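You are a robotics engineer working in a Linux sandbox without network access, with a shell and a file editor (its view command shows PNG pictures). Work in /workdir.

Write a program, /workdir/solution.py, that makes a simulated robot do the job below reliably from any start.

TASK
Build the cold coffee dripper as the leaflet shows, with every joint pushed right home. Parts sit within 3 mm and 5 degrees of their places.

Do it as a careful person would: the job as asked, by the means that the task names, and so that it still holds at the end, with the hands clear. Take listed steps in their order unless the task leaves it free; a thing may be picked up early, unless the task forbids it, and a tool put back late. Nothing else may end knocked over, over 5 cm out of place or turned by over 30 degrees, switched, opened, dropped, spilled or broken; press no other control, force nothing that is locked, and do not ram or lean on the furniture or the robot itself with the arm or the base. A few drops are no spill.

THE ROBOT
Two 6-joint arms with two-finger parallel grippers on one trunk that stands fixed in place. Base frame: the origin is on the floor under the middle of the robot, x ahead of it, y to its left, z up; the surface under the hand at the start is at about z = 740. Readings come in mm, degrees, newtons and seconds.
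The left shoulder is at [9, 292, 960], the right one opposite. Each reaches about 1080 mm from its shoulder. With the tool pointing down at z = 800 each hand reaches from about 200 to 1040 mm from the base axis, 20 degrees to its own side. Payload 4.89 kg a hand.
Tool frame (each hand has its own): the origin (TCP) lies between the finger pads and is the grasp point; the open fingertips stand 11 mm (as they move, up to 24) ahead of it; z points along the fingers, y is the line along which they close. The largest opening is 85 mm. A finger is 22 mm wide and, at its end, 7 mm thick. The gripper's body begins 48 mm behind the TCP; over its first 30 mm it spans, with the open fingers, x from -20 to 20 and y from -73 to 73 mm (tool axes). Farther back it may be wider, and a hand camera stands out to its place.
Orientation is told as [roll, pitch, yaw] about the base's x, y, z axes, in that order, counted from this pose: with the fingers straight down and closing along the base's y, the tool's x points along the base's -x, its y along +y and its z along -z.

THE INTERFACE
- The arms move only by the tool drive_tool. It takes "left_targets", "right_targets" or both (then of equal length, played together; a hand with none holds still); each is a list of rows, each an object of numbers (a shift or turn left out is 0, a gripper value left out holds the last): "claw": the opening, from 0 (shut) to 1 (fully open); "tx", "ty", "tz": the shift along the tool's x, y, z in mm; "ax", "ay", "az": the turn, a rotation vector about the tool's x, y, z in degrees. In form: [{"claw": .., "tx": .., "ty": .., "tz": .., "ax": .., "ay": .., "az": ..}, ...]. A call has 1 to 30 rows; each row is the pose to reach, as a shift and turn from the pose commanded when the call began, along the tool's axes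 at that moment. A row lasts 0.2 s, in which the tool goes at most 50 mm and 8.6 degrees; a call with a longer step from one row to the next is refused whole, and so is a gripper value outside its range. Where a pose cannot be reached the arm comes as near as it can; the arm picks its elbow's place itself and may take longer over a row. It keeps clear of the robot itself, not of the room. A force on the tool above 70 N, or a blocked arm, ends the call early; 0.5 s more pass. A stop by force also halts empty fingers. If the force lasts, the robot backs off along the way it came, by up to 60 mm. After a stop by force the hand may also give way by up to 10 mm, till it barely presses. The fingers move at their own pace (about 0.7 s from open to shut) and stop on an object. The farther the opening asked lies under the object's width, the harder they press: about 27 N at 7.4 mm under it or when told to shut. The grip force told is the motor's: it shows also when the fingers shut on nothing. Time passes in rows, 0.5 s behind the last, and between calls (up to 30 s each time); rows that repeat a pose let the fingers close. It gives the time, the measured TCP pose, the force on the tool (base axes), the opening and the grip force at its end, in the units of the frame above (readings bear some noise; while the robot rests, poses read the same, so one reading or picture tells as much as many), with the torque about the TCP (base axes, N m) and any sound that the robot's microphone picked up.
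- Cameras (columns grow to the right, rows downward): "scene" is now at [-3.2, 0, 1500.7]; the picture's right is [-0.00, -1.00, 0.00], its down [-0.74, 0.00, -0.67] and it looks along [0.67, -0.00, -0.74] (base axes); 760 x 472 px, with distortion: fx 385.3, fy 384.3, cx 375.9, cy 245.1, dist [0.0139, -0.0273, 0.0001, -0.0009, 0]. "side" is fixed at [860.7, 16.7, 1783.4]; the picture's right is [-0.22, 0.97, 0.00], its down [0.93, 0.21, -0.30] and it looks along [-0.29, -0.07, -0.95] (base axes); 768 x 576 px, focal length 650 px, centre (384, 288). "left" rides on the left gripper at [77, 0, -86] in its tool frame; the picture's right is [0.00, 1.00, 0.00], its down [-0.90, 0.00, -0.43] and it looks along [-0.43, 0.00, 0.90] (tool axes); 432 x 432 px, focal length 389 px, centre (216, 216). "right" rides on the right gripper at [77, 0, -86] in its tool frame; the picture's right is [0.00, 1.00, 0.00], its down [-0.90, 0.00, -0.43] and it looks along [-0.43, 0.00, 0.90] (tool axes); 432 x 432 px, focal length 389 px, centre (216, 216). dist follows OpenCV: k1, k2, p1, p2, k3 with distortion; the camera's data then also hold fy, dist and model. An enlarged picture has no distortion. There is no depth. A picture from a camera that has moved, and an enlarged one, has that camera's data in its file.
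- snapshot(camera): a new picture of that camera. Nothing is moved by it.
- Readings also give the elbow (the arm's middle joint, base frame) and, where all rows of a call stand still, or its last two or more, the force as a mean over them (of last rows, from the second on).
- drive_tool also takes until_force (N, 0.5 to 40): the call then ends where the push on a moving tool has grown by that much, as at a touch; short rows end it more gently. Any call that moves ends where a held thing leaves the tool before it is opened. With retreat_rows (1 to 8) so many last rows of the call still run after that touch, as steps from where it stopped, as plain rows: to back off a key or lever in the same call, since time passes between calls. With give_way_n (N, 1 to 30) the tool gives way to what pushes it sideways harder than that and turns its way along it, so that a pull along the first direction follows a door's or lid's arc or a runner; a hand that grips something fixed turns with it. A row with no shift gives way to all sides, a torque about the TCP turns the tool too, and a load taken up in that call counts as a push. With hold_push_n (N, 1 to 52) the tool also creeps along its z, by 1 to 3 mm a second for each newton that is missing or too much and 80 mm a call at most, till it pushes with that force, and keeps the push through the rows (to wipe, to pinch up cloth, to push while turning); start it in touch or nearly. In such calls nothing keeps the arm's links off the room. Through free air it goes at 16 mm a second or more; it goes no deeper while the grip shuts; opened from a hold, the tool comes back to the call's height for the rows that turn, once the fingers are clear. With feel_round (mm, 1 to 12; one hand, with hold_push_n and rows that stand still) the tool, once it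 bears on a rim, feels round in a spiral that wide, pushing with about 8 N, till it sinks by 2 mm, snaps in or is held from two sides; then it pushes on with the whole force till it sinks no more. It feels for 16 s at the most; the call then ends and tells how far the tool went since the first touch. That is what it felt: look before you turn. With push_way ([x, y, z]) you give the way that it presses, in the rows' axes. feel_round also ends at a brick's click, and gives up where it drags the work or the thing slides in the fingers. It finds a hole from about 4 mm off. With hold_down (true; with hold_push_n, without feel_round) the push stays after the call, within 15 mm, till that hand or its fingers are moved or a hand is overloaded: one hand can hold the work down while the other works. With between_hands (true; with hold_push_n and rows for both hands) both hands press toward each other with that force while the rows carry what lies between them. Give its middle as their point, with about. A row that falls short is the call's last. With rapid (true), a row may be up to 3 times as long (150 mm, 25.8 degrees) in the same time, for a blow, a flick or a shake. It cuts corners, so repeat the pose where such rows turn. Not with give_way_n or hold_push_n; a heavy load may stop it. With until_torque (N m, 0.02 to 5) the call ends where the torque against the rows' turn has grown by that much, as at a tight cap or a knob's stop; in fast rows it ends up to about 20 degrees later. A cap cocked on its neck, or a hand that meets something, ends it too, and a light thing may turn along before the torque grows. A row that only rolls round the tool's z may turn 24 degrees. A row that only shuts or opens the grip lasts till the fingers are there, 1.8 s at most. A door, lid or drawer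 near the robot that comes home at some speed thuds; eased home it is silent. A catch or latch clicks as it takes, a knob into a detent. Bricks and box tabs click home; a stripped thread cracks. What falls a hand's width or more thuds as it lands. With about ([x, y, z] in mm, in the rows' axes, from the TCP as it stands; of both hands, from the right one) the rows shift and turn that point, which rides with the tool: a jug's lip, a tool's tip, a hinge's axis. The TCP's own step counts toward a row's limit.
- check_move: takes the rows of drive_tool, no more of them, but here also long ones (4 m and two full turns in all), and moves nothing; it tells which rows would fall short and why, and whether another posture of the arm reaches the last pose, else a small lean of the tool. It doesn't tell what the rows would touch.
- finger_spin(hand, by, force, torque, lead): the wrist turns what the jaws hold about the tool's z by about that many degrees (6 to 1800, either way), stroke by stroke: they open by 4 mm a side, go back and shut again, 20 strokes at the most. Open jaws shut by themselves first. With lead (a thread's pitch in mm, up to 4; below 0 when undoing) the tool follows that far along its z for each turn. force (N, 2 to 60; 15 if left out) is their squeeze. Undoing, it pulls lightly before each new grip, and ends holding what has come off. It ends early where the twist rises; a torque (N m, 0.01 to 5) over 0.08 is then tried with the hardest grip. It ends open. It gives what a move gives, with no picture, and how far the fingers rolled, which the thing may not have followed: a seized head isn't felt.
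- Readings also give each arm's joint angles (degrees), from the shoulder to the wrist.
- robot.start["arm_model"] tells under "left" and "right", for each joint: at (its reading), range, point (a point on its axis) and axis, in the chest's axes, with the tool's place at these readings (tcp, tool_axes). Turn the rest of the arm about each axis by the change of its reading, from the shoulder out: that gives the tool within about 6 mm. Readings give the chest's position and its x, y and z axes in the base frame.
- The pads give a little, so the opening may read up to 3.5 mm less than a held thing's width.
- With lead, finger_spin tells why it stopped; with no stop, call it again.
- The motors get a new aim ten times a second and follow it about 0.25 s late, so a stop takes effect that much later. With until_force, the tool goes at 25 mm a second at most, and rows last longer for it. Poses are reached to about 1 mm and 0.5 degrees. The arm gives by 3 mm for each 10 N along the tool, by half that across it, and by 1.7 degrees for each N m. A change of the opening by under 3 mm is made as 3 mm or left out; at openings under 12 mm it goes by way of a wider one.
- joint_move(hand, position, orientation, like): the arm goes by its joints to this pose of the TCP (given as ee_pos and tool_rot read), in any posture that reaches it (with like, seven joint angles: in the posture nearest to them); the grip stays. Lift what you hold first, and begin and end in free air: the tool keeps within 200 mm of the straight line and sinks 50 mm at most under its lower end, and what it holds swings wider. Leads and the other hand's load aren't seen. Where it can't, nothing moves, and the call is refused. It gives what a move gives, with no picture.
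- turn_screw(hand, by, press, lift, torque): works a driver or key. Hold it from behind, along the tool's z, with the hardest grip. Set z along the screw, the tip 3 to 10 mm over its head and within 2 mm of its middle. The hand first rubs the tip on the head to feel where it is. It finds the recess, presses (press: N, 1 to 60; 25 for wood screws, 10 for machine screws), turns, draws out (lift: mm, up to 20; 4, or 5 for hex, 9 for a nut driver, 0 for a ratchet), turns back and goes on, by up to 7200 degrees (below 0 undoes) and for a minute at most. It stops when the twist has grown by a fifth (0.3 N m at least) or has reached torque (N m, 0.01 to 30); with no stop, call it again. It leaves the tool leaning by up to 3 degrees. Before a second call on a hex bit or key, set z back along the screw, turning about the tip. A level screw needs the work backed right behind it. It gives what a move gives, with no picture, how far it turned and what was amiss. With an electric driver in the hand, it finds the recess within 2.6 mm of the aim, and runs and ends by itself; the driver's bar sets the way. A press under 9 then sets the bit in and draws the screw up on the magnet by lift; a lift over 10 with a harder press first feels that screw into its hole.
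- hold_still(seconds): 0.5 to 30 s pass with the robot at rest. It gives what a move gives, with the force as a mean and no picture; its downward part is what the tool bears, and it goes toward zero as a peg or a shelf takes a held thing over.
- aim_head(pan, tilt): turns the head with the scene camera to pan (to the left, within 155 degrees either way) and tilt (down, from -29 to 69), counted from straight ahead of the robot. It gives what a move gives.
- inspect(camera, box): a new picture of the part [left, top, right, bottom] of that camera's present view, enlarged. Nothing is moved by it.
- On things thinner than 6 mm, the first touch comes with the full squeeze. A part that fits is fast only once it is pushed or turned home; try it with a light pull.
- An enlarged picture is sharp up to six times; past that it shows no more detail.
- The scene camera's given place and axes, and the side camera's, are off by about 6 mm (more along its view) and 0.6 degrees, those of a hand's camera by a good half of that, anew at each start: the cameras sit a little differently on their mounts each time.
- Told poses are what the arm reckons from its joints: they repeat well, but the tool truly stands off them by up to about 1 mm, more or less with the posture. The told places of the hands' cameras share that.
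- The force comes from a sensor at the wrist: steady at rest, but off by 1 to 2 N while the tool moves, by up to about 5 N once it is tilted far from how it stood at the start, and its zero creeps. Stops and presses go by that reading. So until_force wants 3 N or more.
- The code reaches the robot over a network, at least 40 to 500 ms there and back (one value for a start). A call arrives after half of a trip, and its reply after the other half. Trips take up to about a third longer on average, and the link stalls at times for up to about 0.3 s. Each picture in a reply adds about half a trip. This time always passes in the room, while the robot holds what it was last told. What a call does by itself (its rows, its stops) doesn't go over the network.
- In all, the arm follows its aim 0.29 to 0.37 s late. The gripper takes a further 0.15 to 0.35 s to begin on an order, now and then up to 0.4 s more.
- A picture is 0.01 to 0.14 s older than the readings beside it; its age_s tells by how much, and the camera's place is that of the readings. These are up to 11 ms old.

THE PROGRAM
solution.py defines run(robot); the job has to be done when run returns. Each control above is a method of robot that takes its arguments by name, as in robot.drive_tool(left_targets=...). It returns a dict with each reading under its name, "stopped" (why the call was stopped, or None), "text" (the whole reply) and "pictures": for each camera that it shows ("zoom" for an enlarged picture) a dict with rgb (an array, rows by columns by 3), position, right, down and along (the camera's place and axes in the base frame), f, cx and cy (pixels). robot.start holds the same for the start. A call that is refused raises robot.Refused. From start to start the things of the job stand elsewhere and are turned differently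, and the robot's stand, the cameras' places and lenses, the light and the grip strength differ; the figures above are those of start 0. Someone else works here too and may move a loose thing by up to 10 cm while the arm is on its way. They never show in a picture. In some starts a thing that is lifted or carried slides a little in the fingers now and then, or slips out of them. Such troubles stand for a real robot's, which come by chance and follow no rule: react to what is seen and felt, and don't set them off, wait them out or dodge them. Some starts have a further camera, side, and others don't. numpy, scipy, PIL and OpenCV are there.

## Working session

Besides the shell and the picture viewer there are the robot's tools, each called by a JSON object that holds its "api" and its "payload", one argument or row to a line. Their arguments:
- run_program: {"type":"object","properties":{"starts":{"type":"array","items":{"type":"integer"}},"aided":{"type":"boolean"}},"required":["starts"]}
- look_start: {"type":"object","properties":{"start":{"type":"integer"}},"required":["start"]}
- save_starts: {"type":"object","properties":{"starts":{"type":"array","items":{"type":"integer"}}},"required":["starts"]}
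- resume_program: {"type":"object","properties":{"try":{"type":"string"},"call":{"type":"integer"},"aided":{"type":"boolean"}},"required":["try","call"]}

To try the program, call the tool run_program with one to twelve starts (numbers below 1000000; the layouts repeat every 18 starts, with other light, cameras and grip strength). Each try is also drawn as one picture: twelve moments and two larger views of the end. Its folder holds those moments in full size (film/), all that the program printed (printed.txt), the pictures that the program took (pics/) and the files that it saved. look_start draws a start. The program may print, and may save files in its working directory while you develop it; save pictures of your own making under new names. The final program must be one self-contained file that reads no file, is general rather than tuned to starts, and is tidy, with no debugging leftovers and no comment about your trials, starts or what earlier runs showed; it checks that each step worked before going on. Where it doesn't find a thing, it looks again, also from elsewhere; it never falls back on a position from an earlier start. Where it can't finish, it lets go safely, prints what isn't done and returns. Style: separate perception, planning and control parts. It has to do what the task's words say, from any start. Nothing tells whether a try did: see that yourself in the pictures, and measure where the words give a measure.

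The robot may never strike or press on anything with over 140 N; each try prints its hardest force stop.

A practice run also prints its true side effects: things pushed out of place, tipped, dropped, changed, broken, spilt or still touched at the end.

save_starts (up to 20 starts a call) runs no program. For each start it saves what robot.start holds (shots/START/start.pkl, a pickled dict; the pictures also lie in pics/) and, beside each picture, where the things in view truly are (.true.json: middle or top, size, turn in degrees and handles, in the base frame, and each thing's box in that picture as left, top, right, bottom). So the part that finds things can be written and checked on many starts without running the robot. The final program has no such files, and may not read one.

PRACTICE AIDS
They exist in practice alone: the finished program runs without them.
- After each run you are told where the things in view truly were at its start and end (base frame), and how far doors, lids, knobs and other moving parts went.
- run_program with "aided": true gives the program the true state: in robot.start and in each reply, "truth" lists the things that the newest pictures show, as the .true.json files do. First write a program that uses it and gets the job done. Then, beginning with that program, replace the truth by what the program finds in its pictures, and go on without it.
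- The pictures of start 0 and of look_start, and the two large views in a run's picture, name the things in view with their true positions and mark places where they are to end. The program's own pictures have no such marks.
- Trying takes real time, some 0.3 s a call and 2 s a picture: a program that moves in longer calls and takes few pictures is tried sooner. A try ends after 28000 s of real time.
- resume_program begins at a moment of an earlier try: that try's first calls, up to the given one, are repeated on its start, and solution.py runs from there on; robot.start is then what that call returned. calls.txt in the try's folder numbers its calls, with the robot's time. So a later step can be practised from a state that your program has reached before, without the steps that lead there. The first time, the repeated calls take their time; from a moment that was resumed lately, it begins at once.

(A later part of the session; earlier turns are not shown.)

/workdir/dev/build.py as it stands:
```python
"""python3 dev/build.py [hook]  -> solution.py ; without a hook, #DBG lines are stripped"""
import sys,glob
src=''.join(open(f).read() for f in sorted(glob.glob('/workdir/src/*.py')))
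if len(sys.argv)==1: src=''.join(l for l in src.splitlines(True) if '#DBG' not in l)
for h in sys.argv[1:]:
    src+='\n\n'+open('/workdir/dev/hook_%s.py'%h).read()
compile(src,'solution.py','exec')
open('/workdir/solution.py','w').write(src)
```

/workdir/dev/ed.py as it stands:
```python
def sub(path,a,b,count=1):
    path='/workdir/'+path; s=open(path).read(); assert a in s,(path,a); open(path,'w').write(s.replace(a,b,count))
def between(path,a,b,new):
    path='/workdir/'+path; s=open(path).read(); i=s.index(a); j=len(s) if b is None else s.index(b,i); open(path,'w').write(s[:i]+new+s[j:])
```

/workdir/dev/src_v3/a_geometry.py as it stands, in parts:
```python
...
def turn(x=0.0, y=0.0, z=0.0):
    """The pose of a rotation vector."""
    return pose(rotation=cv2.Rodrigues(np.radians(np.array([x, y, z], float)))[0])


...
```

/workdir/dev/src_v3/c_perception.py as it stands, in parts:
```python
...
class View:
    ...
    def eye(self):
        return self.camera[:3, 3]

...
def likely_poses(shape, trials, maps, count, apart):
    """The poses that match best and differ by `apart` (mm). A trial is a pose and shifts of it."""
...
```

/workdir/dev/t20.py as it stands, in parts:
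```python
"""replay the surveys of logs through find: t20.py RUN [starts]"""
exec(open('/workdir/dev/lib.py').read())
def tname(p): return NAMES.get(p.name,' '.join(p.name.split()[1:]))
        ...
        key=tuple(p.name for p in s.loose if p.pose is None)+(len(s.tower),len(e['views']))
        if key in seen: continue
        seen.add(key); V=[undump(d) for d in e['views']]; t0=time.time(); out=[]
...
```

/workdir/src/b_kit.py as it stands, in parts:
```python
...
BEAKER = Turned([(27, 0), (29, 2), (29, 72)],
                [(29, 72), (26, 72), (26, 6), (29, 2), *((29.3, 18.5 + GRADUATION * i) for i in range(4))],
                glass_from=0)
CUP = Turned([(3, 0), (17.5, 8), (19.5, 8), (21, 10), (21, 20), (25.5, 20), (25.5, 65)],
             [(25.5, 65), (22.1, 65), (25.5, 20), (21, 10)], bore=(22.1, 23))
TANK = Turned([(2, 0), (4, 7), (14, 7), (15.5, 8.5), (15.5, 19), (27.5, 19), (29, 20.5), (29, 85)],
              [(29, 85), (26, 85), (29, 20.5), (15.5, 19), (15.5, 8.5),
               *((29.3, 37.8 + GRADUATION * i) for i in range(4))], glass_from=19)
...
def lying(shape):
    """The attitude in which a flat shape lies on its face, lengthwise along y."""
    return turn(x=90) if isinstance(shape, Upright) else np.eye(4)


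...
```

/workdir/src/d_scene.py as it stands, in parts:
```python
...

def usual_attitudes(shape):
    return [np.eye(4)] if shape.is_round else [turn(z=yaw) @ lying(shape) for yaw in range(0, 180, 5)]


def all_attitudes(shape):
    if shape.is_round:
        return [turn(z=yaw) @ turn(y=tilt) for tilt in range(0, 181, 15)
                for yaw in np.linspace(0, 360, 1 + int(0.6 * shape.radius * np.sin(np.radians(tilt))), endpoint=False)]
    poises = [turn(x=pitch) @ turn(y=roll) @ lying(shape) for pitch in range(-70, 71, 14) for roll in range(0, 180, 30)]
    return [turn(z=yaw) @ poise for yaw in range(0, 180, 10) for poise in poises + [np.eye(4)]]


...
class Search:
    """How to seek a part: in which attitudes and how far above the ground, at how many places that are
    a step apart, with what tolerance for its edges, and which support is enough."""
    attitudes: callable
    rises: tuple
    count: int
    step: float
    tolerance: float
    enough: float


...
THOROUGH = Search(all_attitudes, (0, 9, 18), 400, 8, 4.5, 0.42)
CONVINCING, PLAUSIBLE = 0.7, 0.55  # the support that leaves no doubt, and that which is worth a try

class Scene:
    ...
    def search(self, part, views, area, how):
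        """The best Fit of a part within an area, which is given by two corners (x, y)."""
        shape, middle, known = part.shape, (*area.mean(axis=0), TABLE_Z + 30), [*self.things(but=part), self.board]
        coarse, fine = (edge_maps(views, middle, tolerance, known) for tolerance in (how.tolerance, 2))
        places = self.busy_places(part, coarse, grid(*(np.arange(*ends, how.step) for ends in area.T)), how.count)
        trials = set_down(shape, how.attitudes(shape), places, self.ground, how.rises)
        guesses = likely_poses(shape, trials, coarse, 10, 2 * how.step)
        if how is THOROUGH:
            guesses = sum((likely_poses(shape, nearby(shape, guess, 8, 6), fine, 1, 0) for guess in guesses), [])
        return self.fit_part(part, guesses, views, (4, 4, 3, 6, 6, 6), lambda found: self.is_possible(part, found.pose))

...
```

```bash
cd /workdir && cat > /tmp/e.py <<'E'
import sys; sys.path.insert(0,'/workdir/dev')
from ed import *
between('src/d_scene.py','def usual_attitudes','def all_attitudes','''def usual_attitudes(shape):
    """Flat shapes lie on a face and round ones stand; a vessel may also lie on its side."""
    if not shape.is_round:
        return [turn(z=yaw) @ lying(shape) for yaw in range(0, 180, 5)]
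    return [np.eye(4)] + [turn(z=yaw) @ turn(y=90) for yaw in range(0, 360, 8) if shape in (BEAKER, CUP, TANK)]


''')
between('src/d_scene.py','    """How to seek a part','CONVINCING,','''    """How to seek a part: in which attitudes and how far above the ground, at how many places that are a step
    apart, with what tolerance for its edges, how many guesses are followed up, and which support is enough."""
    attitudes: callable
    rises: tuple
    places: int
    step: float
    tolerance: float
    guesses: int
    enough: float


QUICK = Search(usual_attitudes, (0,), 5000, 4, 3, 12, 0.6)
THOROUGH = Search(all_attitudes, (0, 9, 18), 400, 8, 4.5, 24, 0.42)
''')
sub('src/d_scene.py','how.count)','how.places)')
sub('src/d_scene.py','likely_poses(shape, trials, coarse, 10, 2 * how.step)','likely_poses(shape, trials, coarse, how.guesses, 2 * how.step)')
sub('dev/t20.py',"        if key in seen: continue","        if key in seen or (seen and os.environ.get('FIRST')): continue")
E
python3 /tmp/e.py; export OMP_NUM_THREADS=1 FIRST=1; (timeout 570 sh -c 'python3 dev/t20.py 015; python3 dev/t20.py 009' > a.txt 2>&1 &  timeout 570 sh -c 'python3 dev/t20.py 012 9 4 12; python3 dev/t20.py 013' > b.txt 2>&1; wait); cat a.txt b.txt
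```

```text
15 t 109 views 12 cpu 52
16
t 110 views 12 cpu 99
   usual beaker 0.35 BAD d 10.7 tilt 178/23
   all_a beaker 0.63 ok  d 1.9 tilt 23/23
17 t 132 views 12 cpu 66
3 t 115 views 12 cpu 65
6 t 113 views 12 cpu 60
9 t 115 views 12 cpu 74
0 t 102 views 12 cpu 62
3 t 112 views 12 cpu 62
12
t 111 views 12 cpu 113
   usual filter cup 0.52 BAD d 400.5 tilt 5/66
   all_a filter cup 0.69 ok  d 1.2 tilt 67/66
   all_a beaker 0.66 ok  d 1.6 tilt 17/17
4 t 105 views 12 cpu 84
9 t 112 views 12 cpu 77
10 t 128 views 12 cpu 52
11 t 128 views 12 cpu 54
14 t 111 views 12 cpu 68
5 t 116 views 12 cpu 60
```

```bash
cd /workdir && python3 dev/build.py log
```

```text
(no output)
```

{"api": "run_program", "payload": {
  "starts": [35,27,34,30,33,26],
  "aided": true
}}

```text
start 35: the program ran to its end; ended at 1211 s after 483 calls; force stops 0; side effects: none; picture: runs/018_start35/film.png
truly, at the start (base frame, mm): dripper base middle [531.0, 44.0, 761.0], turned -90.0 degrees; coffee beaker middle [414.0, 254.0, 786.0], turned 74.0 degrees; tall upright middle [504.0, 294.0, 807.0], turned -90.0 degrees; tall upright middle [504.0, 364.0, 807.0], turned -90.0 degrees; wide plank middle [693.0, 113.0, 756.0], turned -80.0 degrees; short upright middle [499.0, -206.0, 801.0], turned -90.0 degrees; short upright middle [499.0, -276.0, 801.0], turned -90.0 degrees; narrow plank middle [704.0, -51.0, 756.0], turned 87.0 degrees; filter cup middle [640.0, 360.0, 782.0], turned -11.0 degrees; drip spreader middle [717.0, -191.0, 762.0], turned 164.0 degrees; drip tank middle [543.0, -146.0, 778.0], turned -113.0 degrees; drip tank lid middle [437.0, -135.0, 763.0], turned -141.0 degrees; coffee dripper leaflet middle [892.0, 162.0, 873.0], turned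 -89.0 degrees; coffee dripper parts board middle [561.0, 44.0, 756.0], turned -90.0 degrees
truly, at the end (base frame, mm): dripper base middle [532.0, 44.0, 761.0], turned -90.0 degrees; coffee beaker middle [533.0, 44.0, 802.0], turned 59.0 degrees; tall upright middle [532.0, -18.0, 816.0], turned -91.0 degrees; tall upright middle [533.0, 106.0, 816.0], turned -90.0 degrees; wide plank middle [533.0, 45.0, 866.0], turned -90.0 degrees; short upright middle [533.0, 87.0, 910.0], turned -90.0 degrees; short upright middle [533.0, 3.0, 910.0], turned -90.0 degrees; narrow plank middle [533.0, 45.0, 954.0], turned 90.0 degrees; filter cup middle [533.0, 44.0, 883.0], turned -40.0 degrees; drip spreader middle [533.0, 45.0, 921.0], turned -178.0 degrees; drip tank middle [533.0, 45.0, 983.0], turned -110.0 degrees; drip tank lid middle [533.0, 45.0, 1032.0], turned -129.0 degrees
The dripper is built.

start 27: the program ran to its end; ended at 1016 s after 485 calls; force stops 0; side effects: none; picture: runs/018_start27/film.png
truly, at the start (base frame, mm): dripper base middle [640.0, 64.0, 761.0], turned -88.0 degrees; coffee beaker middle [543.0, 246.0, 786.0], turned 79.0 degrees; tall upright middle [601.0, 313.0, 807.0], turned -88.0 degrees; tall upright middle [599.0, 383.0, 807.0], turned -88.0 degrees; wide plank middle [761.0, 169.0, 756.0], turned -88.0 degrees; short upright middle [618.0, -186.0, 801.0], turned -88.0 degrees; short upright middle [620.0, -256.0, 801.0], turned -88.0 degrees; narrow plank middle [506.0, -75.0, 754.0], turned -87.0 degrees; filter cup middle [708.0, 389.0, 782.0], turned 163.0 degrees; drip spreader middle [796.0, -174.0, 762.0], turned 59.0 degrees; drip tank middle [653.0, -123.0, 778.0], turned -113.0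 degrees; drip tank lid middle [789.0, 2.0, 763.0], turned -109.0 degrees; coffee dripper parts board middle [669.0, 65.0, 756.0], turned -88.0 degrees
truly, at the end (base frame, mm): dripper base middle [640.0, 64.0, 761.0], turned -88.0 degrees; coffee beaker middle [641.0, 64.0, 802.0], turned 62.0 degrees; tall upright middle [643.0, 3.0, 816.0], turned -88.0 degrees; tall upright middle [638.0, 126.0, 816.0], turned -88.0 degrees; wide plank middle [641.0, 65.0, 866.0], turned -88.0 degrees; short upright middle [639.0, 107.0, 910.0], turned -88.0 degrees; short upright middle [642.0, 23.0, 910.0], turned -88.0 degrees; narrow plank middle [641.0, 65.0, 954.0], turned -88.0 degrees; filter cup middle [641.0, 65.0, 883.0], turned 126.0 degrees; drip spreader middle [641.0, 65.0, 921.0], turned 82.0 degrees; drip tank middle [641.0, 65.0, 983.0], turned 171.0 degrees; drip tank lid middle [641.0, 65.0, 1032.0], turned -96.0 degrees
The dripper is built.

start 34: the program ran to its end; ended at 1117 s after 527 calls; force stops 1, the hardest at 70 N; side effects: none; picture: runs/018_start34/film.png
truly, at the start (base frame, mm): dripper base middle [546.0, 14.0, 761.0], turned -89.0 degrees; coffee beaker middle [402.0, 97.0, 784.0], turned 37.0 degrees; tall upright middle [514.0, 263.0, 807.0], turned -89.0 degrees; tall upright middle [513.0, 333.0, 807.0], turned -89.0 degrees; wide plank middle [715.0, 140.0, 756.0], turned 94.0 degrees; short upright middle [518.0, -236.0, 801.0], turned -89.0 degrees; short upright middle [519.0, -306.0, 801.0], turned -89.0 degrees; narrow plank middle [656.0, -91.0, 756.0], turned -77.0 degrees; filter cup middle [452.0, 398.0, 782.0], turned 151.0 degrees; drip spreader middle [609.0, -260.0, 762.0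], turned -16.0 degrees; drip tank middle [707.0, -234.0, 792.0], turned 92.0 degrees; drip tank lid middle [408.0, -126.0, 761.0], turned -93.0 degrees; coffee dripper parts board middle [576.0, 14.0, 756.0], turned -89.0 degrees; coffee dripper leaflet middle [891.0, 9.0, 873.0], turned -89.0 degrees
truly, at the end (base frame, mm): dripper base middle [547.0, 14.0, 761.0], turned -89.0 degrees; coffee beaker middle [547.0, 13.0, 802.0], turned 34.0 degrees; tall upright middle [548.0, -48.0, 816.0], turned -90.0 degrees; tall upright middle [546.0, 76.0, 816.0], turned -89.0 degrees; wide plank middle [547.0, 14.0, 866.0], turned 91.0 degrees; short upright middle [547.0, 56.0, 910.0], turned -89.0 degrees; short upright middle [548.0, -28.0, 910.0], turned -90.0 degrees; narrow plank middle [548.0, 14.0, 954.0], turned -90.0 degrees; filter cup middle [547.0, 14.0, 883.0], turned 108.0 degrees; drip spreader middle [548.0, 14.0, 921.0], turned 23.0 degrees; drip tank middle [548.0, 14.0, 983.0], turned 121.0 degrees; drip tank lid middle [548.0, 14.0, 1032.0], turned -94.0 degrees
Trouble with the narrow plank: the fingers missed it.
The dripper is built.

start 30: the program ran to its end; ended at 1157 s after 488 calls; force stops 0; side effects: none; picture: runs/018_start30/film.png
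truly, at the start (base frame, mm): dripper base middle [600.0, -32.0, 761.0], turned -90.0 degrees; coffee beaker middle [453.0, 45.0, 782.0], turned -64.0 degrees; tall upright middle [570.0, 218.0, 807.0], turned -90.0 degrees; tall upright middle [571.0, 288.0, 807.0], turned -90.0 degrees; wide plank middle [747.0, 99.0, 756.0], turned -77.0 degrees; short upright middle [570.0, -282.0, 801.0], turned -90.0 degrees; short upright middle [570.0, -352.0, 801.0], turned -90.0 degrees; narrow plank middle [784.0, -420.0, 755.0], turned -107.0 degrees; filter cup middle [604.0, 414.0, 768.0], turned -173.0 degrees; drip spreader middle [647.0, -365.0, 762.0], turned 28.0 degrees; drip tank middle [748.0, -246.0, 792.0], turned 154.0 degrees; drip tank lid middle [475.0, -71.0, 763.0], turned -143.0 degrees; coffee dripper parts board middle [630.0, -32.0, 756.0], turned -90.0 degrees
truly, at the end (base frame, mm): dripper base middle [601.0, -32.0, 761.0], turned -90.0 degrees; coffee beaker middle [602.0, -33.0, 802.0], turned -62.0 degrees; tall upright middle [601.0, -94.0, 816.0], turned -90.0 degrees; tall upright middle [601.0, 30.0, 816.0], turned -90.0 degrees; wide plank middle [601.0, -32.0, 866.0], turned -90.0 degrees; short upright middle [602.0, 10.0, 910.0], turned -89.0 degrees; short upright middle [602.0, -74.0, 910.0], turned -90.0 degrees; narrow plank middle [602.0, -32.0, 954.0], turned -90.0 degrees; filter cup middle [602.0, -32.0, 883.0], turned 116.0 degrees; drip spreader middle [602.0, -32.0, 921.0], turned 53.0 degrees; drip tank middle [602.0, -32.0, 983.0], turned -180.0 degrees; drip tank lid middle [602.0, -32.0, 1032.0], turned -145.0 degrees
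The dripper is built.

start 33: the program ran to its end; ended at 995 s after 494 calls; force stops 0; side effects: none; picture: runs/018_start33/film.png
truly, at the start (base frame, mm): dripper base middle [545.0, -40.0, 761.0], turned -90.0 degrees; coffee beaker middle [416.0, 67.0, 786.0], turned 12.0 degrees; tall upright middle [515.0, 210.0, 807.0], turned -90.0 degrees; tall upright middle [515.0, 280.0, 807.0], turned -90.0 degrees; wide plank middle [696.0, -83.0, 756.0], turned 66.0 degrees; short upright middle [515.0, -290.0, 801.0], turned -90.0 degrees; short upright middle [515.0, -360.0, 801.0], turned -90.0 degrees; narrow plank middle [405.0, -74.0, 754.0], turned 92.0 degrees; filter cup middle [522.0, 338.0, 782.0], turned 75.0 degrees; drip spreader middle [650.0, -345.0, 762.0], turned 158.0 degrees; drip tank middle [441.0, -376.0, 792.0], turned 154.0 degrees; drip tank lid middle [564.0, -192.0, 763.0], turned 147.0 degrees; coffee dripper parts board middle [575.0, -40.0, 756.0], turned -90.0 degrees
truly, at the end (base frame, mm): dripper base middle [546.0, -40.0, 761.0], turned -90.0 degrees; coffee beaker middle [546.0, -40.0, 802.0], turned 10.0 degrees; tall upright middle [546.0, -102.0, 816.0], turned -90.0 degrees; tall upright middle [546.0, 22.0, 816.0], turned -90.0 degrees; wide plank middle [546.0, -39.0, 866.0], turned 90.0 degrees; short upright middle [546.0, 3.0, 910.0], turned -90.0 degrees; short upright middle [546.0, -81.0, 910.0], turned -90.0 degrees; narrow plank middle [547.0, -39.0, 954.0], turned 90.0 degrees; filter cup middle [547.0, -40.0, 883.0], turned 30.0 degrees; drip spreader middle [547.0, -40.0, 921.0], turned -168.0 degrees; drip tank middle [547.0, -39.0, 983.0], turned -171.0 degrees;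 drip tank lid middle [547.0, -39.0, 1032.0], turned 160.0 degrees
The dripper is built.

start 26: the program ran to its end; ended at 2485 s after 731 calls; force stops 0; side effects: none; picture: runs/018_start26/film.png
truly, at the start (base frame, mm): dripper base middle [597.0, 71.0, 761.0], turned -92.0 degrees; coffee beaker middle [578.0, 260.0, 786.0], turned 148.0 degrees; tall upright middle [575.0, 321.0, 807.0], turned -92.0 degrees; tall upright middle [576.0, 392.0, 807.0], turned -91.0 degrees; wide plank middle [725.0, 167.0, 756.0], turned -92.0 degrees; short upright middle [560.0, -178.0, 801.0], turned -92.0 degrees; short upright middle [558.0, -248.0, 801.0], turned -92.0 degrees; narrow plank middle [728.0, -61.0, 756.0], turned 24.0 degrees; filter cup middle [638.0, 364.0, 779.0], turned -138.0 degrees; drip spreader middle [467.0, -163.0, 762.0], turned -115.0 degrees; drip tank middle [739.0, -247.0, 792.0], turned 33.0 degrees; drip tank lid middle [459.0, 78.0, 761.0], turned 166.0 degrees; coffee dripper parts board middle [627.0, 70.0, 756.0], turned -92.0 degrees; coffee dripper leaflet middle [948.0, 70.0, 873.0], turned -98.0 degrees
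truly, at the end (base frame, mm): dripper base middle [566.0, 163.0, 761.0], turned -75.0 degrees; coffee beaker middle [566.0, 163.0, 802.0], turned 143.0 degrees; tall upright middle [581.0, 104.0, 816.0], turned -75.0 degrees; tall upright middle [535.0, 273.0, 781.0], turned -75.0 degrees; wide plank middle [566.0, 164.0, 854.0], turned -76.0 degrees; short upright middle [561.0, -179.0, 801.0], turned -92.0 degrees; short upright middle [559.0, -248.0, 801.0], turned -92.0 degrees; narrow plank middle [728.0, -61.0, 756.0], turned 24.0 degrees; filter cup middle [636.0, 367.0, 778.0], turned -134.0 degrees; drip spreader middle [467.0, -163.0, 762.0], turned -115.0 degrees; drip tank middle [739.0, -248.0, 792.0], turned 33.0 degrees; drip tank lid middle [458.0, 78.0, 761.0], turned 166.0 degrees
Trouble with the wide plank: the fingers missed it.
Trouble with the wide plank: it slipped out of the fingers.
Trouble with the wide plank: it does not stand in its seat.
Trouble with the wide plank: it does not stand in its seat.
Trouble with the wide plank: it does not stand in its seat.
Trouble with the wide plank: it is not seen between the fingers.
Trouble with the wide plank: the fingers missed it.
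Trouble with the wide plank: it does not stand in its seat.
Trouble with the wide plank: it is nowhere to be seen.
Trouble with the wide plank: it is not seen between the fingers.
Stopped: gave up on the wide plank. Not done: wide plank, filter cup, spreader, left short upright, right short upright, narrow plank, tank, lid.
```

```bash
cd /workdir && python3 dev/sum.py 018 170 | head -150
```

```text
== 018_start26 2484.5 c731 END cpu 2058.08741
 128.7 c60 find usual_attitudes filter cup 0.33 at [605.2 380.  779.8] tilt 2.2 err [-32.8  16.    0.8] true tilt 58
 201.4 c77 align 0.63 [-0.3  0.7  0.4] yaw 0.2
 254.0 c99 tower beaker 0.60 off [ 0.9 -0.2 -1.   0.   0.1] at [597.4  71.  802.3] tilt 0.1 err [-0.6  1.   0.3] true tilt 0
 457.3 c182 PRINT Trouble with the wide plank: the fingers missed it.
 464.9 c186 measure wide plank 0.54 at [689.2 120.1 835.6] tilt 129.1 err [-21.8  34.1  79.6] true tilt 0 moved [-31.  -47.   87.6]
 513.1 c206 survey 
 513.1 c206 find check filter cup 0.32 at [636.1 367.2 779. ] tilt 57.0 err [0.1 0.2 1. ] true tilt 66
 566.8 c224 held wide plank w 58.0 sup 0.94 slid [-0.3 -0.   4.9 -0.   0.2 -0. ]
 577.9 c229 slip at [597.1  70.4 895. ] w 0.0 F [ 0.1  0.  -0.4] from [710.2  86.8 751.5]
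 577.9 c229 PRINT Trouble with the wide plank: it slipped out of the fingers.
 618.3 c251 survey 
 618.3 c251 find usual_attitudes wide plank 0.26 at [621.6  69.7 787.8] tilt 1.1 err [ 23.6  -0.3 -78.2] true tilt 0
 663.0 c256 measure wide plank 0.56 at [623.9  74.  865.1] tilt 68.0 err [25.9  4.  -0.9] true tilt 0 moved [-13.3 -43.5  40.1]
 690.1 c261 measure wide plank 0.46 at [592.1  32.  850.7] tilt 117.0 err [ -5.9 -38.  -15.3] true tilt 0 moved [-25.7 -47.5  -9.4]
 690.1 c261 find usual_attitudes wide plank 0.26 at [621.6  69.7 787.8] tilt 1.1 err [ 23.6  -0.3 -78.2] true tilt 0
 690.1 c261 find all_attitudes wide plank 0.59 at [620.9  39.9 823.1] tilt 132.8 err [ 22.9 -30.1 -42.9] true tilt 0
 732.3 c266 measure wide plank 0.55 at [649.2  60.9 829.4] tilt 110.8 err [ 51.2  -9.1 -36.6] true tilt 0 moved [29.5 21.   4.3]
 752.3 c270 measure wide plank 0.32 at [623.9  74.4 851.2] tilt 88.1 err [ 25.9   4.4 -14.8] true tilt 0 moved [-26.8   9.2  18.6]
 752.3 c270 find usual_attitudes wide plank 0.25 at [620.9  71.3 782.6] tilt 10.5 err [ 22.9   1.3 -83.4] true tilt 0
 752.3 c270 find all_attitudes wide plank 0.57 at [424.1 241.1 824.6] tilt 122.1 err [-173.9  171.1  -41.4] true tilt 0
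 792.0 c274 measure wide plank 0.27 at [422.3 241.4 824.6] tilt 122.3 err [-175.7  171.4  -41.4] true tilt 0 moved [-1.8  0.6  0.1]
 873.8 c306 survey 
 873.8 c306 find usual_attitudes wide plank 0.29 at [649.6 362.  757.9] tilt 4.9 err [  51.6  292.  -108.1] true tilt 0
 873.8 c306 find all_attitudes wide plank 0.49 at [791.3 -26.3 808.7] tilt 127.7 err [193.3 -96.3 -57.3] true tilt 0
 938.1 c316 measure wide plank 0.53 at [800.7 -44.3 823.1] tilt 105.3 err [ 202.7 -114.3  -42.9] true tilt 0 moved [-2.8 10.4 -6.9]
 938.1 c316 find usual_attitudes wide plank 0.29 at [649.6 362.  757.9] tilt 4.9 err [  51.6  292.  -108.1] true tilt 0
 938.1 c316 find all_attitudes wide plank 0.43 at [834.7 -24.7 818.3] tilt 116.9 err [236.7 -94.7 -47.7] true tilt 0
 997.3 c324 find usual_attitudes wide plank 0.29 at [649.6 362.  757.9] tilt 4.9 err [  51.6  292.  -108.1] true tilt 0
 997.3 c324 find all_attitudes wide plank 0.56 at [426.8 273.3 821. ] tilt 122.1 err [-171.2  203.3  -45. ] true tilt 0
1042.2 c329 measure wide plank 0.64 at [443.8 222.2 837.7] tilt 75.7 err [-154.2  152.2  -28.3] true tilt 0 moved [  6.1 -50.8  12. ]
1104.0 c346 held wide plank w 58.0 sup 0.94 slid [ 1.  -0.1  0.3 -0.  -4.7 -0.1]
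1106.8 c348 align 0.36 [-0.1  0.8 -0. ] yaw 0.0
1115.2 c351 relocate 0.70 here 0.09 [-33.3  90.4  -1.5  -0.   -0.   16.3]
1122.8 c353 held wide plank w 58.0 sup 0.93 slid [  2.7   0.    1.3  -0.  -13.1   0.1]
1126.0 c355 align 0.38 [-0.7  0.4  0. ] yaw 0.1
1134.8 c358 push wide plank off [ 0.5 -0.  -8.4] [-0.  -0.3  0. ] F [-3.9  1.4 15.3] w 58.0 | 
1148.6 c365 align 0.30 [-1.8  2.6  0.9] yaw 0.1
1148.6 c365 tower wide plank 0.30 off [-0.7 -3.7 -1.9 -6.8  1.3  1.9] at [566.6 159.1 863.8] tilt 7.0 err [-0.4 -1.9  6.8] true tilt 22
1158.7 c369 align 0.23 [-0.6  1.   2.6] yaw 0.1
1158.7 c369 tower wide plank 0.34 off [ 0.2 -0.7 -7.2 -7.7 -2.1 -2.9] at [566.4 162.2 858.4] tilt 8.0 err [-0.6  1.2  1.4] true tilt 22
1158.7 c369 PRINT Trouble with the wide plank: it does not stand in its seat.
1200.3 c382 align 0.48 [-0.9  1.2  0. ] yaw -0.0
1209.4 c385 push wide plank off [  0.4   0.4 -10.9] [-0.3  0.5  0.1] F [-5.7  0.6 19.3] w 58.0 | 
1222.9 c392 align 0.27 [-0.1 -0.  -0.6] yaw 0.1
1222.9 c392 tower wide plank 0.31 off [-1.   1.  -0.2 -2.6 -1.   2. ] at [564.1 164.3 865.5] tilt 2.7 err [-2.9  1.3 10.5] true tilt 20
1233.0 c396 align 0.37 [-0.2 -0.3  0.6] yaw 0.0
1233.0 c396 tower wide plank 0.34 off [-0.5  3.8 -6.5 -7.3 -1.4  3.2] at [563.6 167.6 859.2] tilt 7.4 err [-3.4  4.6  4.2] true tilt 20
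1233.0 c396 PRINT Trouble with the wide plank: it does not stand in its seat.
1271.7 c408 align 0.39 [1.1 1.8 0. ] yaw -0.1
1279.4 c411 relocate 0.71 here 0.74 [ 1.  -1.5 -0.3  0.  -0.  -0. ]
1288.3 c414 align 0.40 [0.9 2.1 0. ] yaw -0.1
1297.2 c417 push wide plank off [ -0.2  -0.2 -11.6] [0.  0.5 0.3] F [-6.9 -0.9 19.1] w 58.0 | 
1311.2 c424 align 0.31 [-0.5 -1.   0.8] yaw -0.0
1311.2 c424 tower wide plank 0.28 off [-4.2  0.7 -4.4 -4.4  5.9  6.1] at [562.6 165.6 861.3] tilt 7.4 err [-4.4  0.6  7.3] true tilt 20
1321.1 c428 align 0.38 [-1.6  0.  -0.2] yaw -0.2
1321.1 c428 tower wide plank 0.42 off [ -0.2   0.5 -11.4 -10.1  -1.6   0.3] at [565.6 166.8 854.3] tilt 10.2 err [-1.4  1.8  0.3] true tilt 20
1321.1 c428 PRINT Trouble with the wide plank: it does not stand in its seat.
1330.0 c432 measure wide plank 0.39 at [572.1 184.1 867.6] tilt 50.6 err [ 5.1 19.1 13.6] true tilt 20 moved [ 1.8 16.2  4. ]
1375.5 c452 survey 
1375.5 c452 find usual_attitudes wide plank 0.30 at [539.4 262.6 776.4] tilt 4.5 err [-27.6  97.6 -77.6] true tilt 20
1420.5 c457 measure wide plank 0.53 at [590.9 200.1 860.3] tilt 108.5 err [23.9 35.1  6.3] true tilt 20 moved [ 7.2  0.2 32.2]
1507.3 c490 survey 
1507.3 c490 find usual_attitudes wide plank 0.29 at [542.6 251.7 775.4] tilt 3.4 err [-24.4  86.7 -78.6] true tilt 20
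1550.8 c495 measure wide plank 0.58 at [547.4 198.6 874.4] tilt 64.8 err [-19.6  33.6  20.4] true tilt 20 moved [ 16.2 -60.8  35.4]
1591.8 c502 recheck wide plank 0.11 at [594.7 146.2 869.9] tilt 54.1 err [ 27.7 -18.8  15.9] true tilt 20 moved [ 0.6  0.6 -0. ]
1591.8 c502 PRINT Trouble with the wide plank: it is not seen between the fingers.
1602.0 c506 measure wide plank 0.57 at [598.6 190.6 850.9] tilt 110.5 err [31.6 25.6 -3.1] true tilt 20 moved [ 14.   49.5 -13.4]
1622.8 c510 measure wide plank 0.32 at [585.5 164.9 881.8] tilt 78.9 err [18.5 -0.1 27.8] true tilt 20 moved [-23.9 -29.6  27.7]
1670.4 c530 survey 
1670.4 c530 find usual_attitudes wide plank 0.31 at [539.3 262.7 776.5] tilt 4.7 err [-27.7  97.7 -77.5] true tilt 20
1715.3 c535 measure wide plank 0.57 at [575.6 196.9 868.6] tilt 71.1 err [ 8.6 31.9 14.6] true tilt 20 moved [-16.1  -6.6  34. ]
1734.8 c539 plan wide plank L cost 8.1 lean 90 w 12 tooltilt 42 open 39
1757.0 c542 recheck wide plank 0.53 at [531.2 155.1 824.4] tilt 69.2 err [-35.8  -9.9 -29.6] true tilt 20 moved [ 0.6  0.  -0. ]
1769.4 c547 PRINT Trouble with the wide plank: the fingers missed it.
1779.7 c552 measure wide plank 0.58 at [552.1 132.  853.3] tilt 48.3 err [-10.9 -34.   -0.7] true tilt 20 moved [ 11.7 -26.4  27. ]
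1799.0 c556 measure wide plank 0.62 at [543.5 172.7 876.4] tilt 72.9 err [-19.5   6.7  22.4] true tilt 20 moved [ 0.7 44.3 25.3]
1849.6 c577 survey 
1849.6 c577 find usual_attitudes wide plank 0.33 at [538.3 261.7 777.9] tilt 5.9 err [-24.7  95.7 -76.1] true tilt 20
1936.1 c595 align 0.45 [-1.4 -0.5 -0. ] yaw -0.0
1945.0 c598 push wide plank off [  0.1   0.5 -11.6] [-0.2 -0.4  0.2] F [-3.1  1.5 16.7] w 58.0 | 
1958.5 c605 align 0.24 [-0.1 -0.6  0.3] yaw 0.0
1958.5 c605 tower wide plank 0.32 off [-1.2  3.5 -4.  -7.   0.2  1.5] at [562.8 168.7 861.6] tilt 7.0 err [-3.2  4.7  7.6] true tilt 20
1968.7 c609 align 0.38 [-0.1 -0.8 -0.3] yaw -0.1
1968.7 c609 tower wide plank 0.42 off [  0.5  -1.5 -12.8 -13.3   0.3   1.5] at [565.6 164.9 852.7] tilt 13.3 err [-0.4  0.9 -1.3] true tilt 20
1968.7 c609 PRINT Trouble with the wide plank: it does not stand in its seat.
1978.0 c613 measure wide plank 0.47 at [571.5 188.4 864.3] tilt 50.6 err [ 5.5 24.4 10.3] true tilt 20 moved [ 2.5 21.1  0.7]
2025.9 c633 survey 
2025.9 c633 find usual_attitudes wide plank 0.28 at [538.2 262.9 777.9] tilt 3.6 err [-27.8  98.9 -76.1] true tilt 20
2070.9 c638 measure wide plank 0.55 at [593.9 162.8 851.3] tilt 72.0 err [27.9 -1.2 -2.7] true tilt 20 moved [ -7.5 -40.4  26.2]
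2092.0 c642 measure wide plank 0.55 at [599.3 195.9 819.8] tilt 61.8 err [ 33.3  31.9 -34.2] true tilt 20 moved [  5.9  32.9 -33.6]
2177.0 c674 survey 
2177.0 c674 find usual_attitudes wide plank 0.28 at [542.8 251.8 775.5] tilt 3.0 err [-23.2  87.8 -78.5] true tilt 20
2220.6 c679 measure wide plank 0.48 at [531.4 231.6 823.4] tilt 116.5 err [-34.6  67.6 -30.6] true tilt 20 moved [-10.3 -30.2 -10.4]
2220.6 c679 find usual_attitudes wide plank 0.26 at [648.1 360.4 758.4] tilt 7.0 err [ 82.1 196.4 -95.6] true tilt 20
2220.6 c679 find all_attitudes wide plank 0.61 at [462.6 247.1 837. ] tilt 51.6 err [-103.4   83.1  -17. ] true tilt 20
2329.3 c696 measure wide plank 0.39 at [433.7 258.6 859.2] tilt 101.2 err [-132.3   94.6    5.2] true tilt 20 moved [-8.5 -7.5  6.1]
2329.3 c696 PRINT Trouble with the wide plank: it is nowhere to be seen.
2376.5 c716 survey 
2376.5 c716 find usual_attitudes wide plank 0.30 at [539.2 262.4 776.9] tilt 4.2 err [-26.8  98.4 -77.1] true tilt 20
2420.8 c721 measure wide plank 0.59 at [574.4 194.5 872.7] tilt 72.0 err [ 8.4 30.5 18.7] true tilt 20 moved [-23.3  -3.8  41.4]
2445.1 c725 plan wide plank L cost 11.0 lean 90 w 12 tooltilt 71 open 39
2475.2 c729 recheck wide plank 0.14 at [545.7 131.5 855.5] tilt 69.5 err [-20.3 -32.5   1.5] true tilt 20 moved [ 0.7  0.1 -0. ]
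2475.2 c729 PRINT Trouble with the wide plank: it is not seen between the fingers.
2475.2 c729 PRINT Stopped: gave up on the wide plank. Not done: wide plank, filter cup, spreader, left short upright, right short upright, narrow plank, tank, lid.
== 018_start27 1016.1 c485 END cpu 109.843541
 397.7 c188 align 0.62 [ 0.2 -1.2  0.3] yaw 0.1
 562.8 c265 push spreader off [ 0.5  0.6 -2.2] [-0.  -0.2 -0.3] F [-1.3 -1.1 15. ] w 14.0 | 
 843.4 c407 plan tank R cost 8.0 lean 30 w 58 tooltilt 61 open 85
== 018_start30 1156.3 c488 END cpu 157.711612
 126.7 c60 find usual_attitudes filter cup 0.43 at [451.6  44.9 771.8] tilt 3.7 err [-152.4 -369.1    3.8] true tilt 66
 126.7 c60 find all_attitudes beaker 0.61 at [453.5  44.1 780.9] tilt 17.2 err [ 0.5 -0.9 -1.1] true tilt 17
== 018_start33  995.1 c494 END cpu 91.3669232
 696.0 c339 plan right short upright R cost 6.8 lean 0 w 44 tooltilt 0 open 50
== 018_start34 1117.3 c527 END cpu 151.016533
 109.4 c61 find usual_attitudes beaker 0.37 at [396.7  97.5 793.8] tilt 2.9 err [-5.3  0.5  9.8] true tilt 23
 338.5 c155 push left tall upright off [-0.  -0.7  6.6] [ 0.1 -0.3 -0.2] F [-4.5  1.6 15.4] w 56.0 | 
 496.5 c234 held filter cup w 49.9 sup 0.91 slid [ 0.   0.1  2.7  0.  -0.1 -0. ]
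 787.2 c374 PRINT Trouble with the narrow plank: the fingers missed it.
 794.0 c378 measure narrow plank 0.50 at [621.8 -51.8 813.4] tilt 108.1 err [-31.2 -26.8  57.4] true tilt 0 moved [-29.2  42.1  65.1]
 833.2 c399 survey 
 853.2 c403 plan narrow plank L cost 6.6 lean 0 w 58 tooltilt 0 open 70
== 018_start35 1211.2 c483 END cpu 98.3733290
1017.1 c408 plan tank R cost 8.1 lean 45 w 58 tooltilt 46 open 85
```

View /workdir/runs/018_start26/film.png

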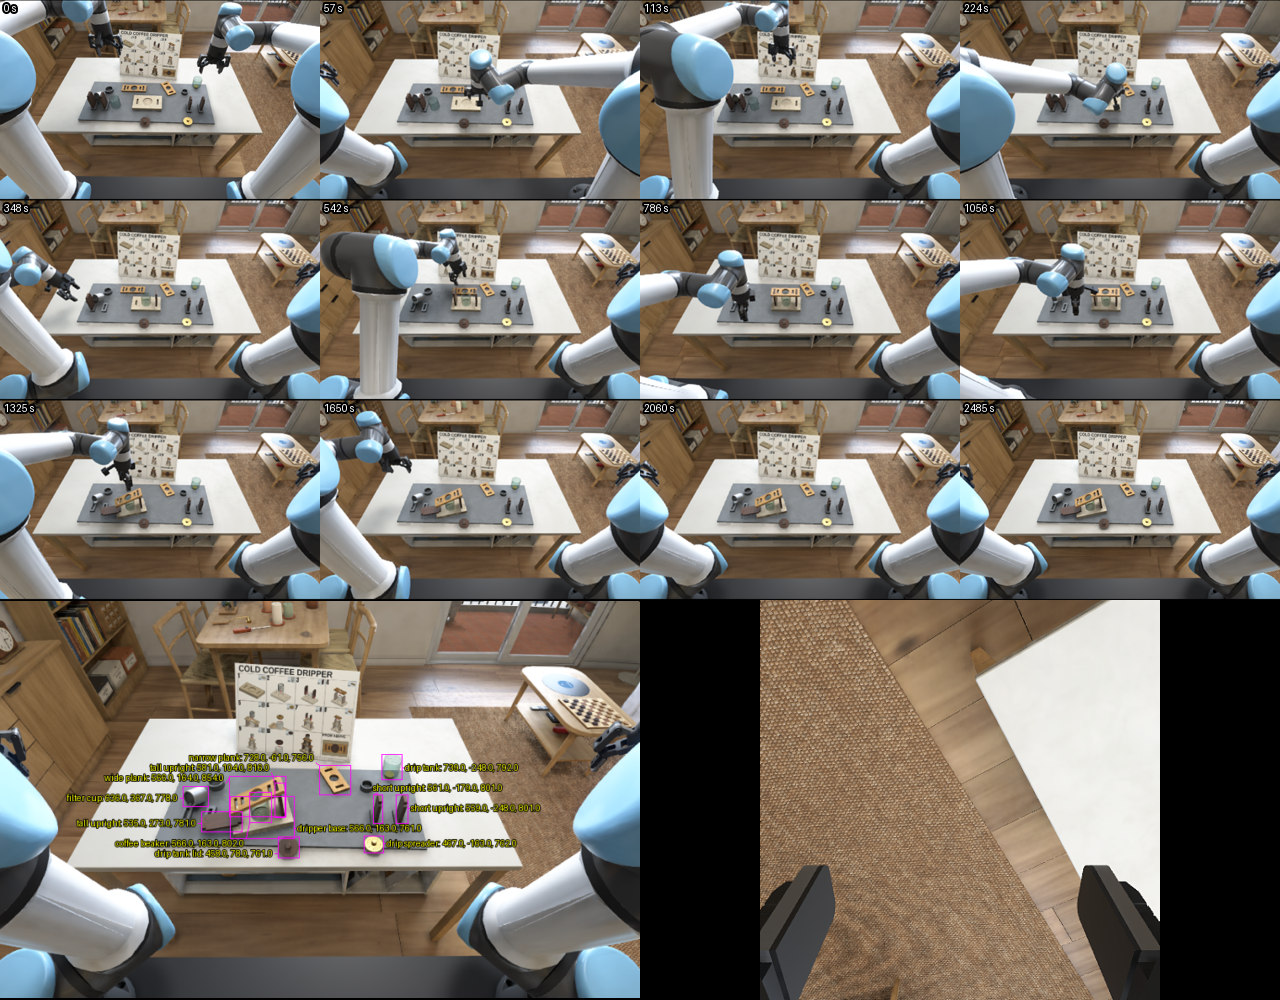

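```bash
cd /workdir && awk '$1>440 && $1<625 || $1>1040 && $1<1136' runs/018_start26/log.txt | grep -v "find check" | cut -c1-190; echo; awk '$1>765 && $1<870' runs/018_start34/log.txt | grep -v "find check"| cut -c1-190
```

```text
 444.2 c177 recheck wide plank 0.97 at [724.8 167.  757.8] tilt 0.2 err [-0.2  0.   1.8] true tilt 0 moved [-0.1 -0.7  0.1]
 452.7 c180 gripped wide plank 0.0 31.7 [-1.3 -0.4  2.3]
 457.3 c182 PRINT Trouble with the wide plank: the fingers missed it.
 464.9 c186 measure wide plank 0.54 at [689.2 120.1 835.6] tilt 129.1 err [-21.8  34.1  79.6] true tilt 0 moved [-31.  -47.   87.6]
 513.1 c206 survey 
 526.8 c211 measure filter cup 0.90 at [634.8 367.7 779.3] tilt 65.3 err [-1.2  0.7  1.3] true tilt 66 moved [-1.1  1.8  2.3]
 526.8 c211 find usual_attitudes wide plank 0.71 at [711.4  86.1 756. ] tilt 0.2 err [ 0.4  0.1 -0. ] true tilt 0
 546.7 c215 measure wide plank 0.94 at [710.   86.8 757.2] tilt 0.2 err [-1.   0.8  1.2] true tilt 0 moved [-1.3  0.7  1.2]
 546.7 c215 plan wide plank L cost 4.9 lean 0 w 58 tooltilt 0 open 70
 552.9 c218 recheck wide plank 0.97 at [710.2  86.8 757.5] tilt 0.3 err [-0.8  0.8  1.5] true tilt 0 moved [ 0.2 -0.   0.3]
 561.5 c221 gripped wide plank 58.0 43.9 [ 0.2 -0.1  0.3]
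 566.8 c224 slide slid 0.94 fast 0.38 [-0.3 -0.   4.9 -0.   0.2 -0. ]
 566.8 c224 held wide plank w 58.0 sup 0.94 slid [-0.3 -0.   4.9 -0.   0.2 -0. ]
 569.6 c226 slide slid 0.94 fast 0.94 [ 0.  -0.  -0.2 -0.   0.1 -0. ]
 569.6 c226 held wide plank w 58.0 sup 0.94 slid [ 0. -0. -0. -0.  0.  0.]
 569.6 c226 align 0.71 [ 0.2 -0.2 -0. ] yaw 0.0
 572.6 c227 hover wide plank off [ 0.5 -0.1 25.4] [-0.   0.1 -0.1] F [ 0.   0.3 -1. ] w 58.0 | 
 577.9 c229 slip at [597.1  70.4 895. ] w 0.0 F [ 0.1  0.  -0.4] from [710.2  86.8 751.5]
 577.9 c229 PRINT Trouble with the wide plank: it slipped out of the fingers.
 618.3 c251 survey 
 618.3 c251 find usual_attitudes wide plank 0.26 at [621.6  69.7 787.8] tilt 1.1 err [ 23.6  -0.3 -78.2] true tilt 0
 618.3 c251 find all_attitudes wide plank 0.63 at [627.2 117.8 818.6] tilt 132.8 err [ 29.2  47.8 -47.4] true tilt 0
1042.2 c329 measure wide plank 0.64 at [443.8 222.2 837.7] tilt 75.7 err [-154.2  152.2  -28.3] true tilt 0 moved [  6.1 -50.8  12. ]
1064.2 c334 measure wide plank 0.65 at [464.8 184.3 834.8] tilt 89.7 err [-133.2  114.3  -31.2] true tilt 0 moved [ 20.8 -37.8  -1.4]
1085.0 c338 measure wide plank 0.98 at [597.1  70.4 868. ] tilt 0.5 err [-0.9  0.4  2. ] true tilt 0 moved [-0.2 -0.4  0.8]
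1085.0 c338 plan wide plank L cost 2.9 lean 0 w 58 tooltilt 0 open 85
1091.3 c340 recheck wide plank 0.95 at [597.1  70.9 867.9] tilt 0.4 err [-0.9  0.9  1.9] true tilt 0 moved [ 0.   0.5 -0. ]
1099.8 c343 gripped wide plank 58.0 43.8 [ 0.3 -0.4  0. ]
1104.0 c346 slide slid 0.94 fast 0.32 [ 1.  -0.1  0.3 -0.  -4.7 -0.1]
1104.0 c346 held wide plank w 58.0 sup 0.94 slid [ 1.  -0.1  0.3 -0.  -4.7 -0.1]
1106.8 c348 slide slid 0.94 fast 0.94 [ 0.  -0.  -0.  -0.1  0.  -0. ]
1106.8 c348 held wide plank w 58.0 sup 0.94 slid [ 0. -0.  0. -0. -0. -0.]
1106.8 c348 align 0.36 [-0.1  0.8 -0. ] yaw 0.0
1115.2 c351 relocate 0.70 here 0.09 [-33.3  90.4  -1.5  -0.   -0.   16.3]
1122.8 c353 slide slid 0.93 fast 0.24 [  2.7   0.    1.3  -0.  -13.1   0.1]
1122.8 c353 held wide plank w 58.0 sup 0.93 slid [  2.7   0.    1.3  -0.  -13.1   0.1]
1126.0 c355 slide slid 0.94 fast 0.94 [ 0.1 -0.   0.2 -0.  -0.1  0. ]
1126.0 c355 held wide plank w 58.0 sup 0.94 slid [ 0.  -0.   0.1 -0.  -0.   0. ]
1126.0 c355 align 0.38 [-0.7  0.4  0. ] yaw 0.1
1129.1 c356 hover wide plank off [ 0.1  0.3 26.1] [ 0.  -0.2 -0.2] F [-0.3 -0.8 -0.7] w 58.0 | 
1132.0 c357 touch wide plank off [ 0.  -0.  12.7] [-0.1 -0.5 -0.1] F [ 0.4 -0.8 -0.8] w 58.0 | 
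1134.8 c358 push wide plank off [ 0.5 -0.  -8.4] [-0.  -0.3  0. ] F [-3.9  1.4 15.3] w 58.0 | 

 772.6 c367 measure narrow plank 0.94 at [656.5 -91.6 755.8] tilt 0.2 err [ 0.5 -0.6 -0.2] true tilt 0 moved [ 0.5 -0.1 -0.7]
 772.6 c367 plan narrow plank R cost 3.2 lean 0 w 58 tooltilt 0 open 85
 776.8 c369 recheck narrow plank 0.96 at [656.3 -91.8 756.2] tilt 0.1 err [ 0.3 -0.8  0.2] true tilt 0 moved [-0.1 -0.2 -0.1]
 783.4 c372 gripped narrow plank 14.4 0.1 [0.  1.1 5.4]
 787.2 c374 PRINT Trouble with the narrow plank: the fingers missed it.
 794.0 c378 measure narrow plank 0.50 at [621.8 -51.8 813.4] tilt 108.1 err [-31.2 -26.8  57.4] true tilt 0 moved [-29.2  42.1  65.1]
 833.2 c399 survey 
 833.2 c399 find usual_attitudes narrow plank 0.91 at [652.9 -24.5 755.9] tilt 0.7 err [-0.1  0.5 -0.1] true tilt 0
 853.2 c403 measure narrow plank 0.97 at [653.  -24.6 755.8] tilt 0.2 err [ 0.   0.4 -0.2] true tilt 0 moved [ 0.1 -0.1 -0.1]
 853.2 c403 plan narrow plank L cost 6.6 lean 0 w 58 tooltilt 0 open 70
 867.2 c408 recheck narrow plank 0.97 at [653.  -24.4 756. ] tilt 0.2 err [ 0.   0.6 -0. ] true tilt 0 moved [ 0.   0.3 -0.2]
```

```bash
cd /workdir && sed -n '365,380p' runs/018_start34/calls.txt; ls runs/018_start34; grep -n -i "stop" runs/018_start34/calls.txt | head
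```

```text
365 768.0 s inspect
366 772.6 s drive_tool
367 772.8 s inspect
368 776.8 s drive_tool
369 777.0 s inspect
370 778.7 s drive_tool
371 781.7 s drive_tool
372 783.4 s drive_tool
373 785.2 s drive_tool
374 787.2 s drive_tool
375 789.1 s drive_tool
376 789.3 s inspect
377 794.0 s drive_tool
378 794.1 s inspect
379 806.3 s drive_tool
380 806.5 s inspect
calls.txt
film
film.png
log.pkl
log.txt
pics
printed.txt
solution.py
```

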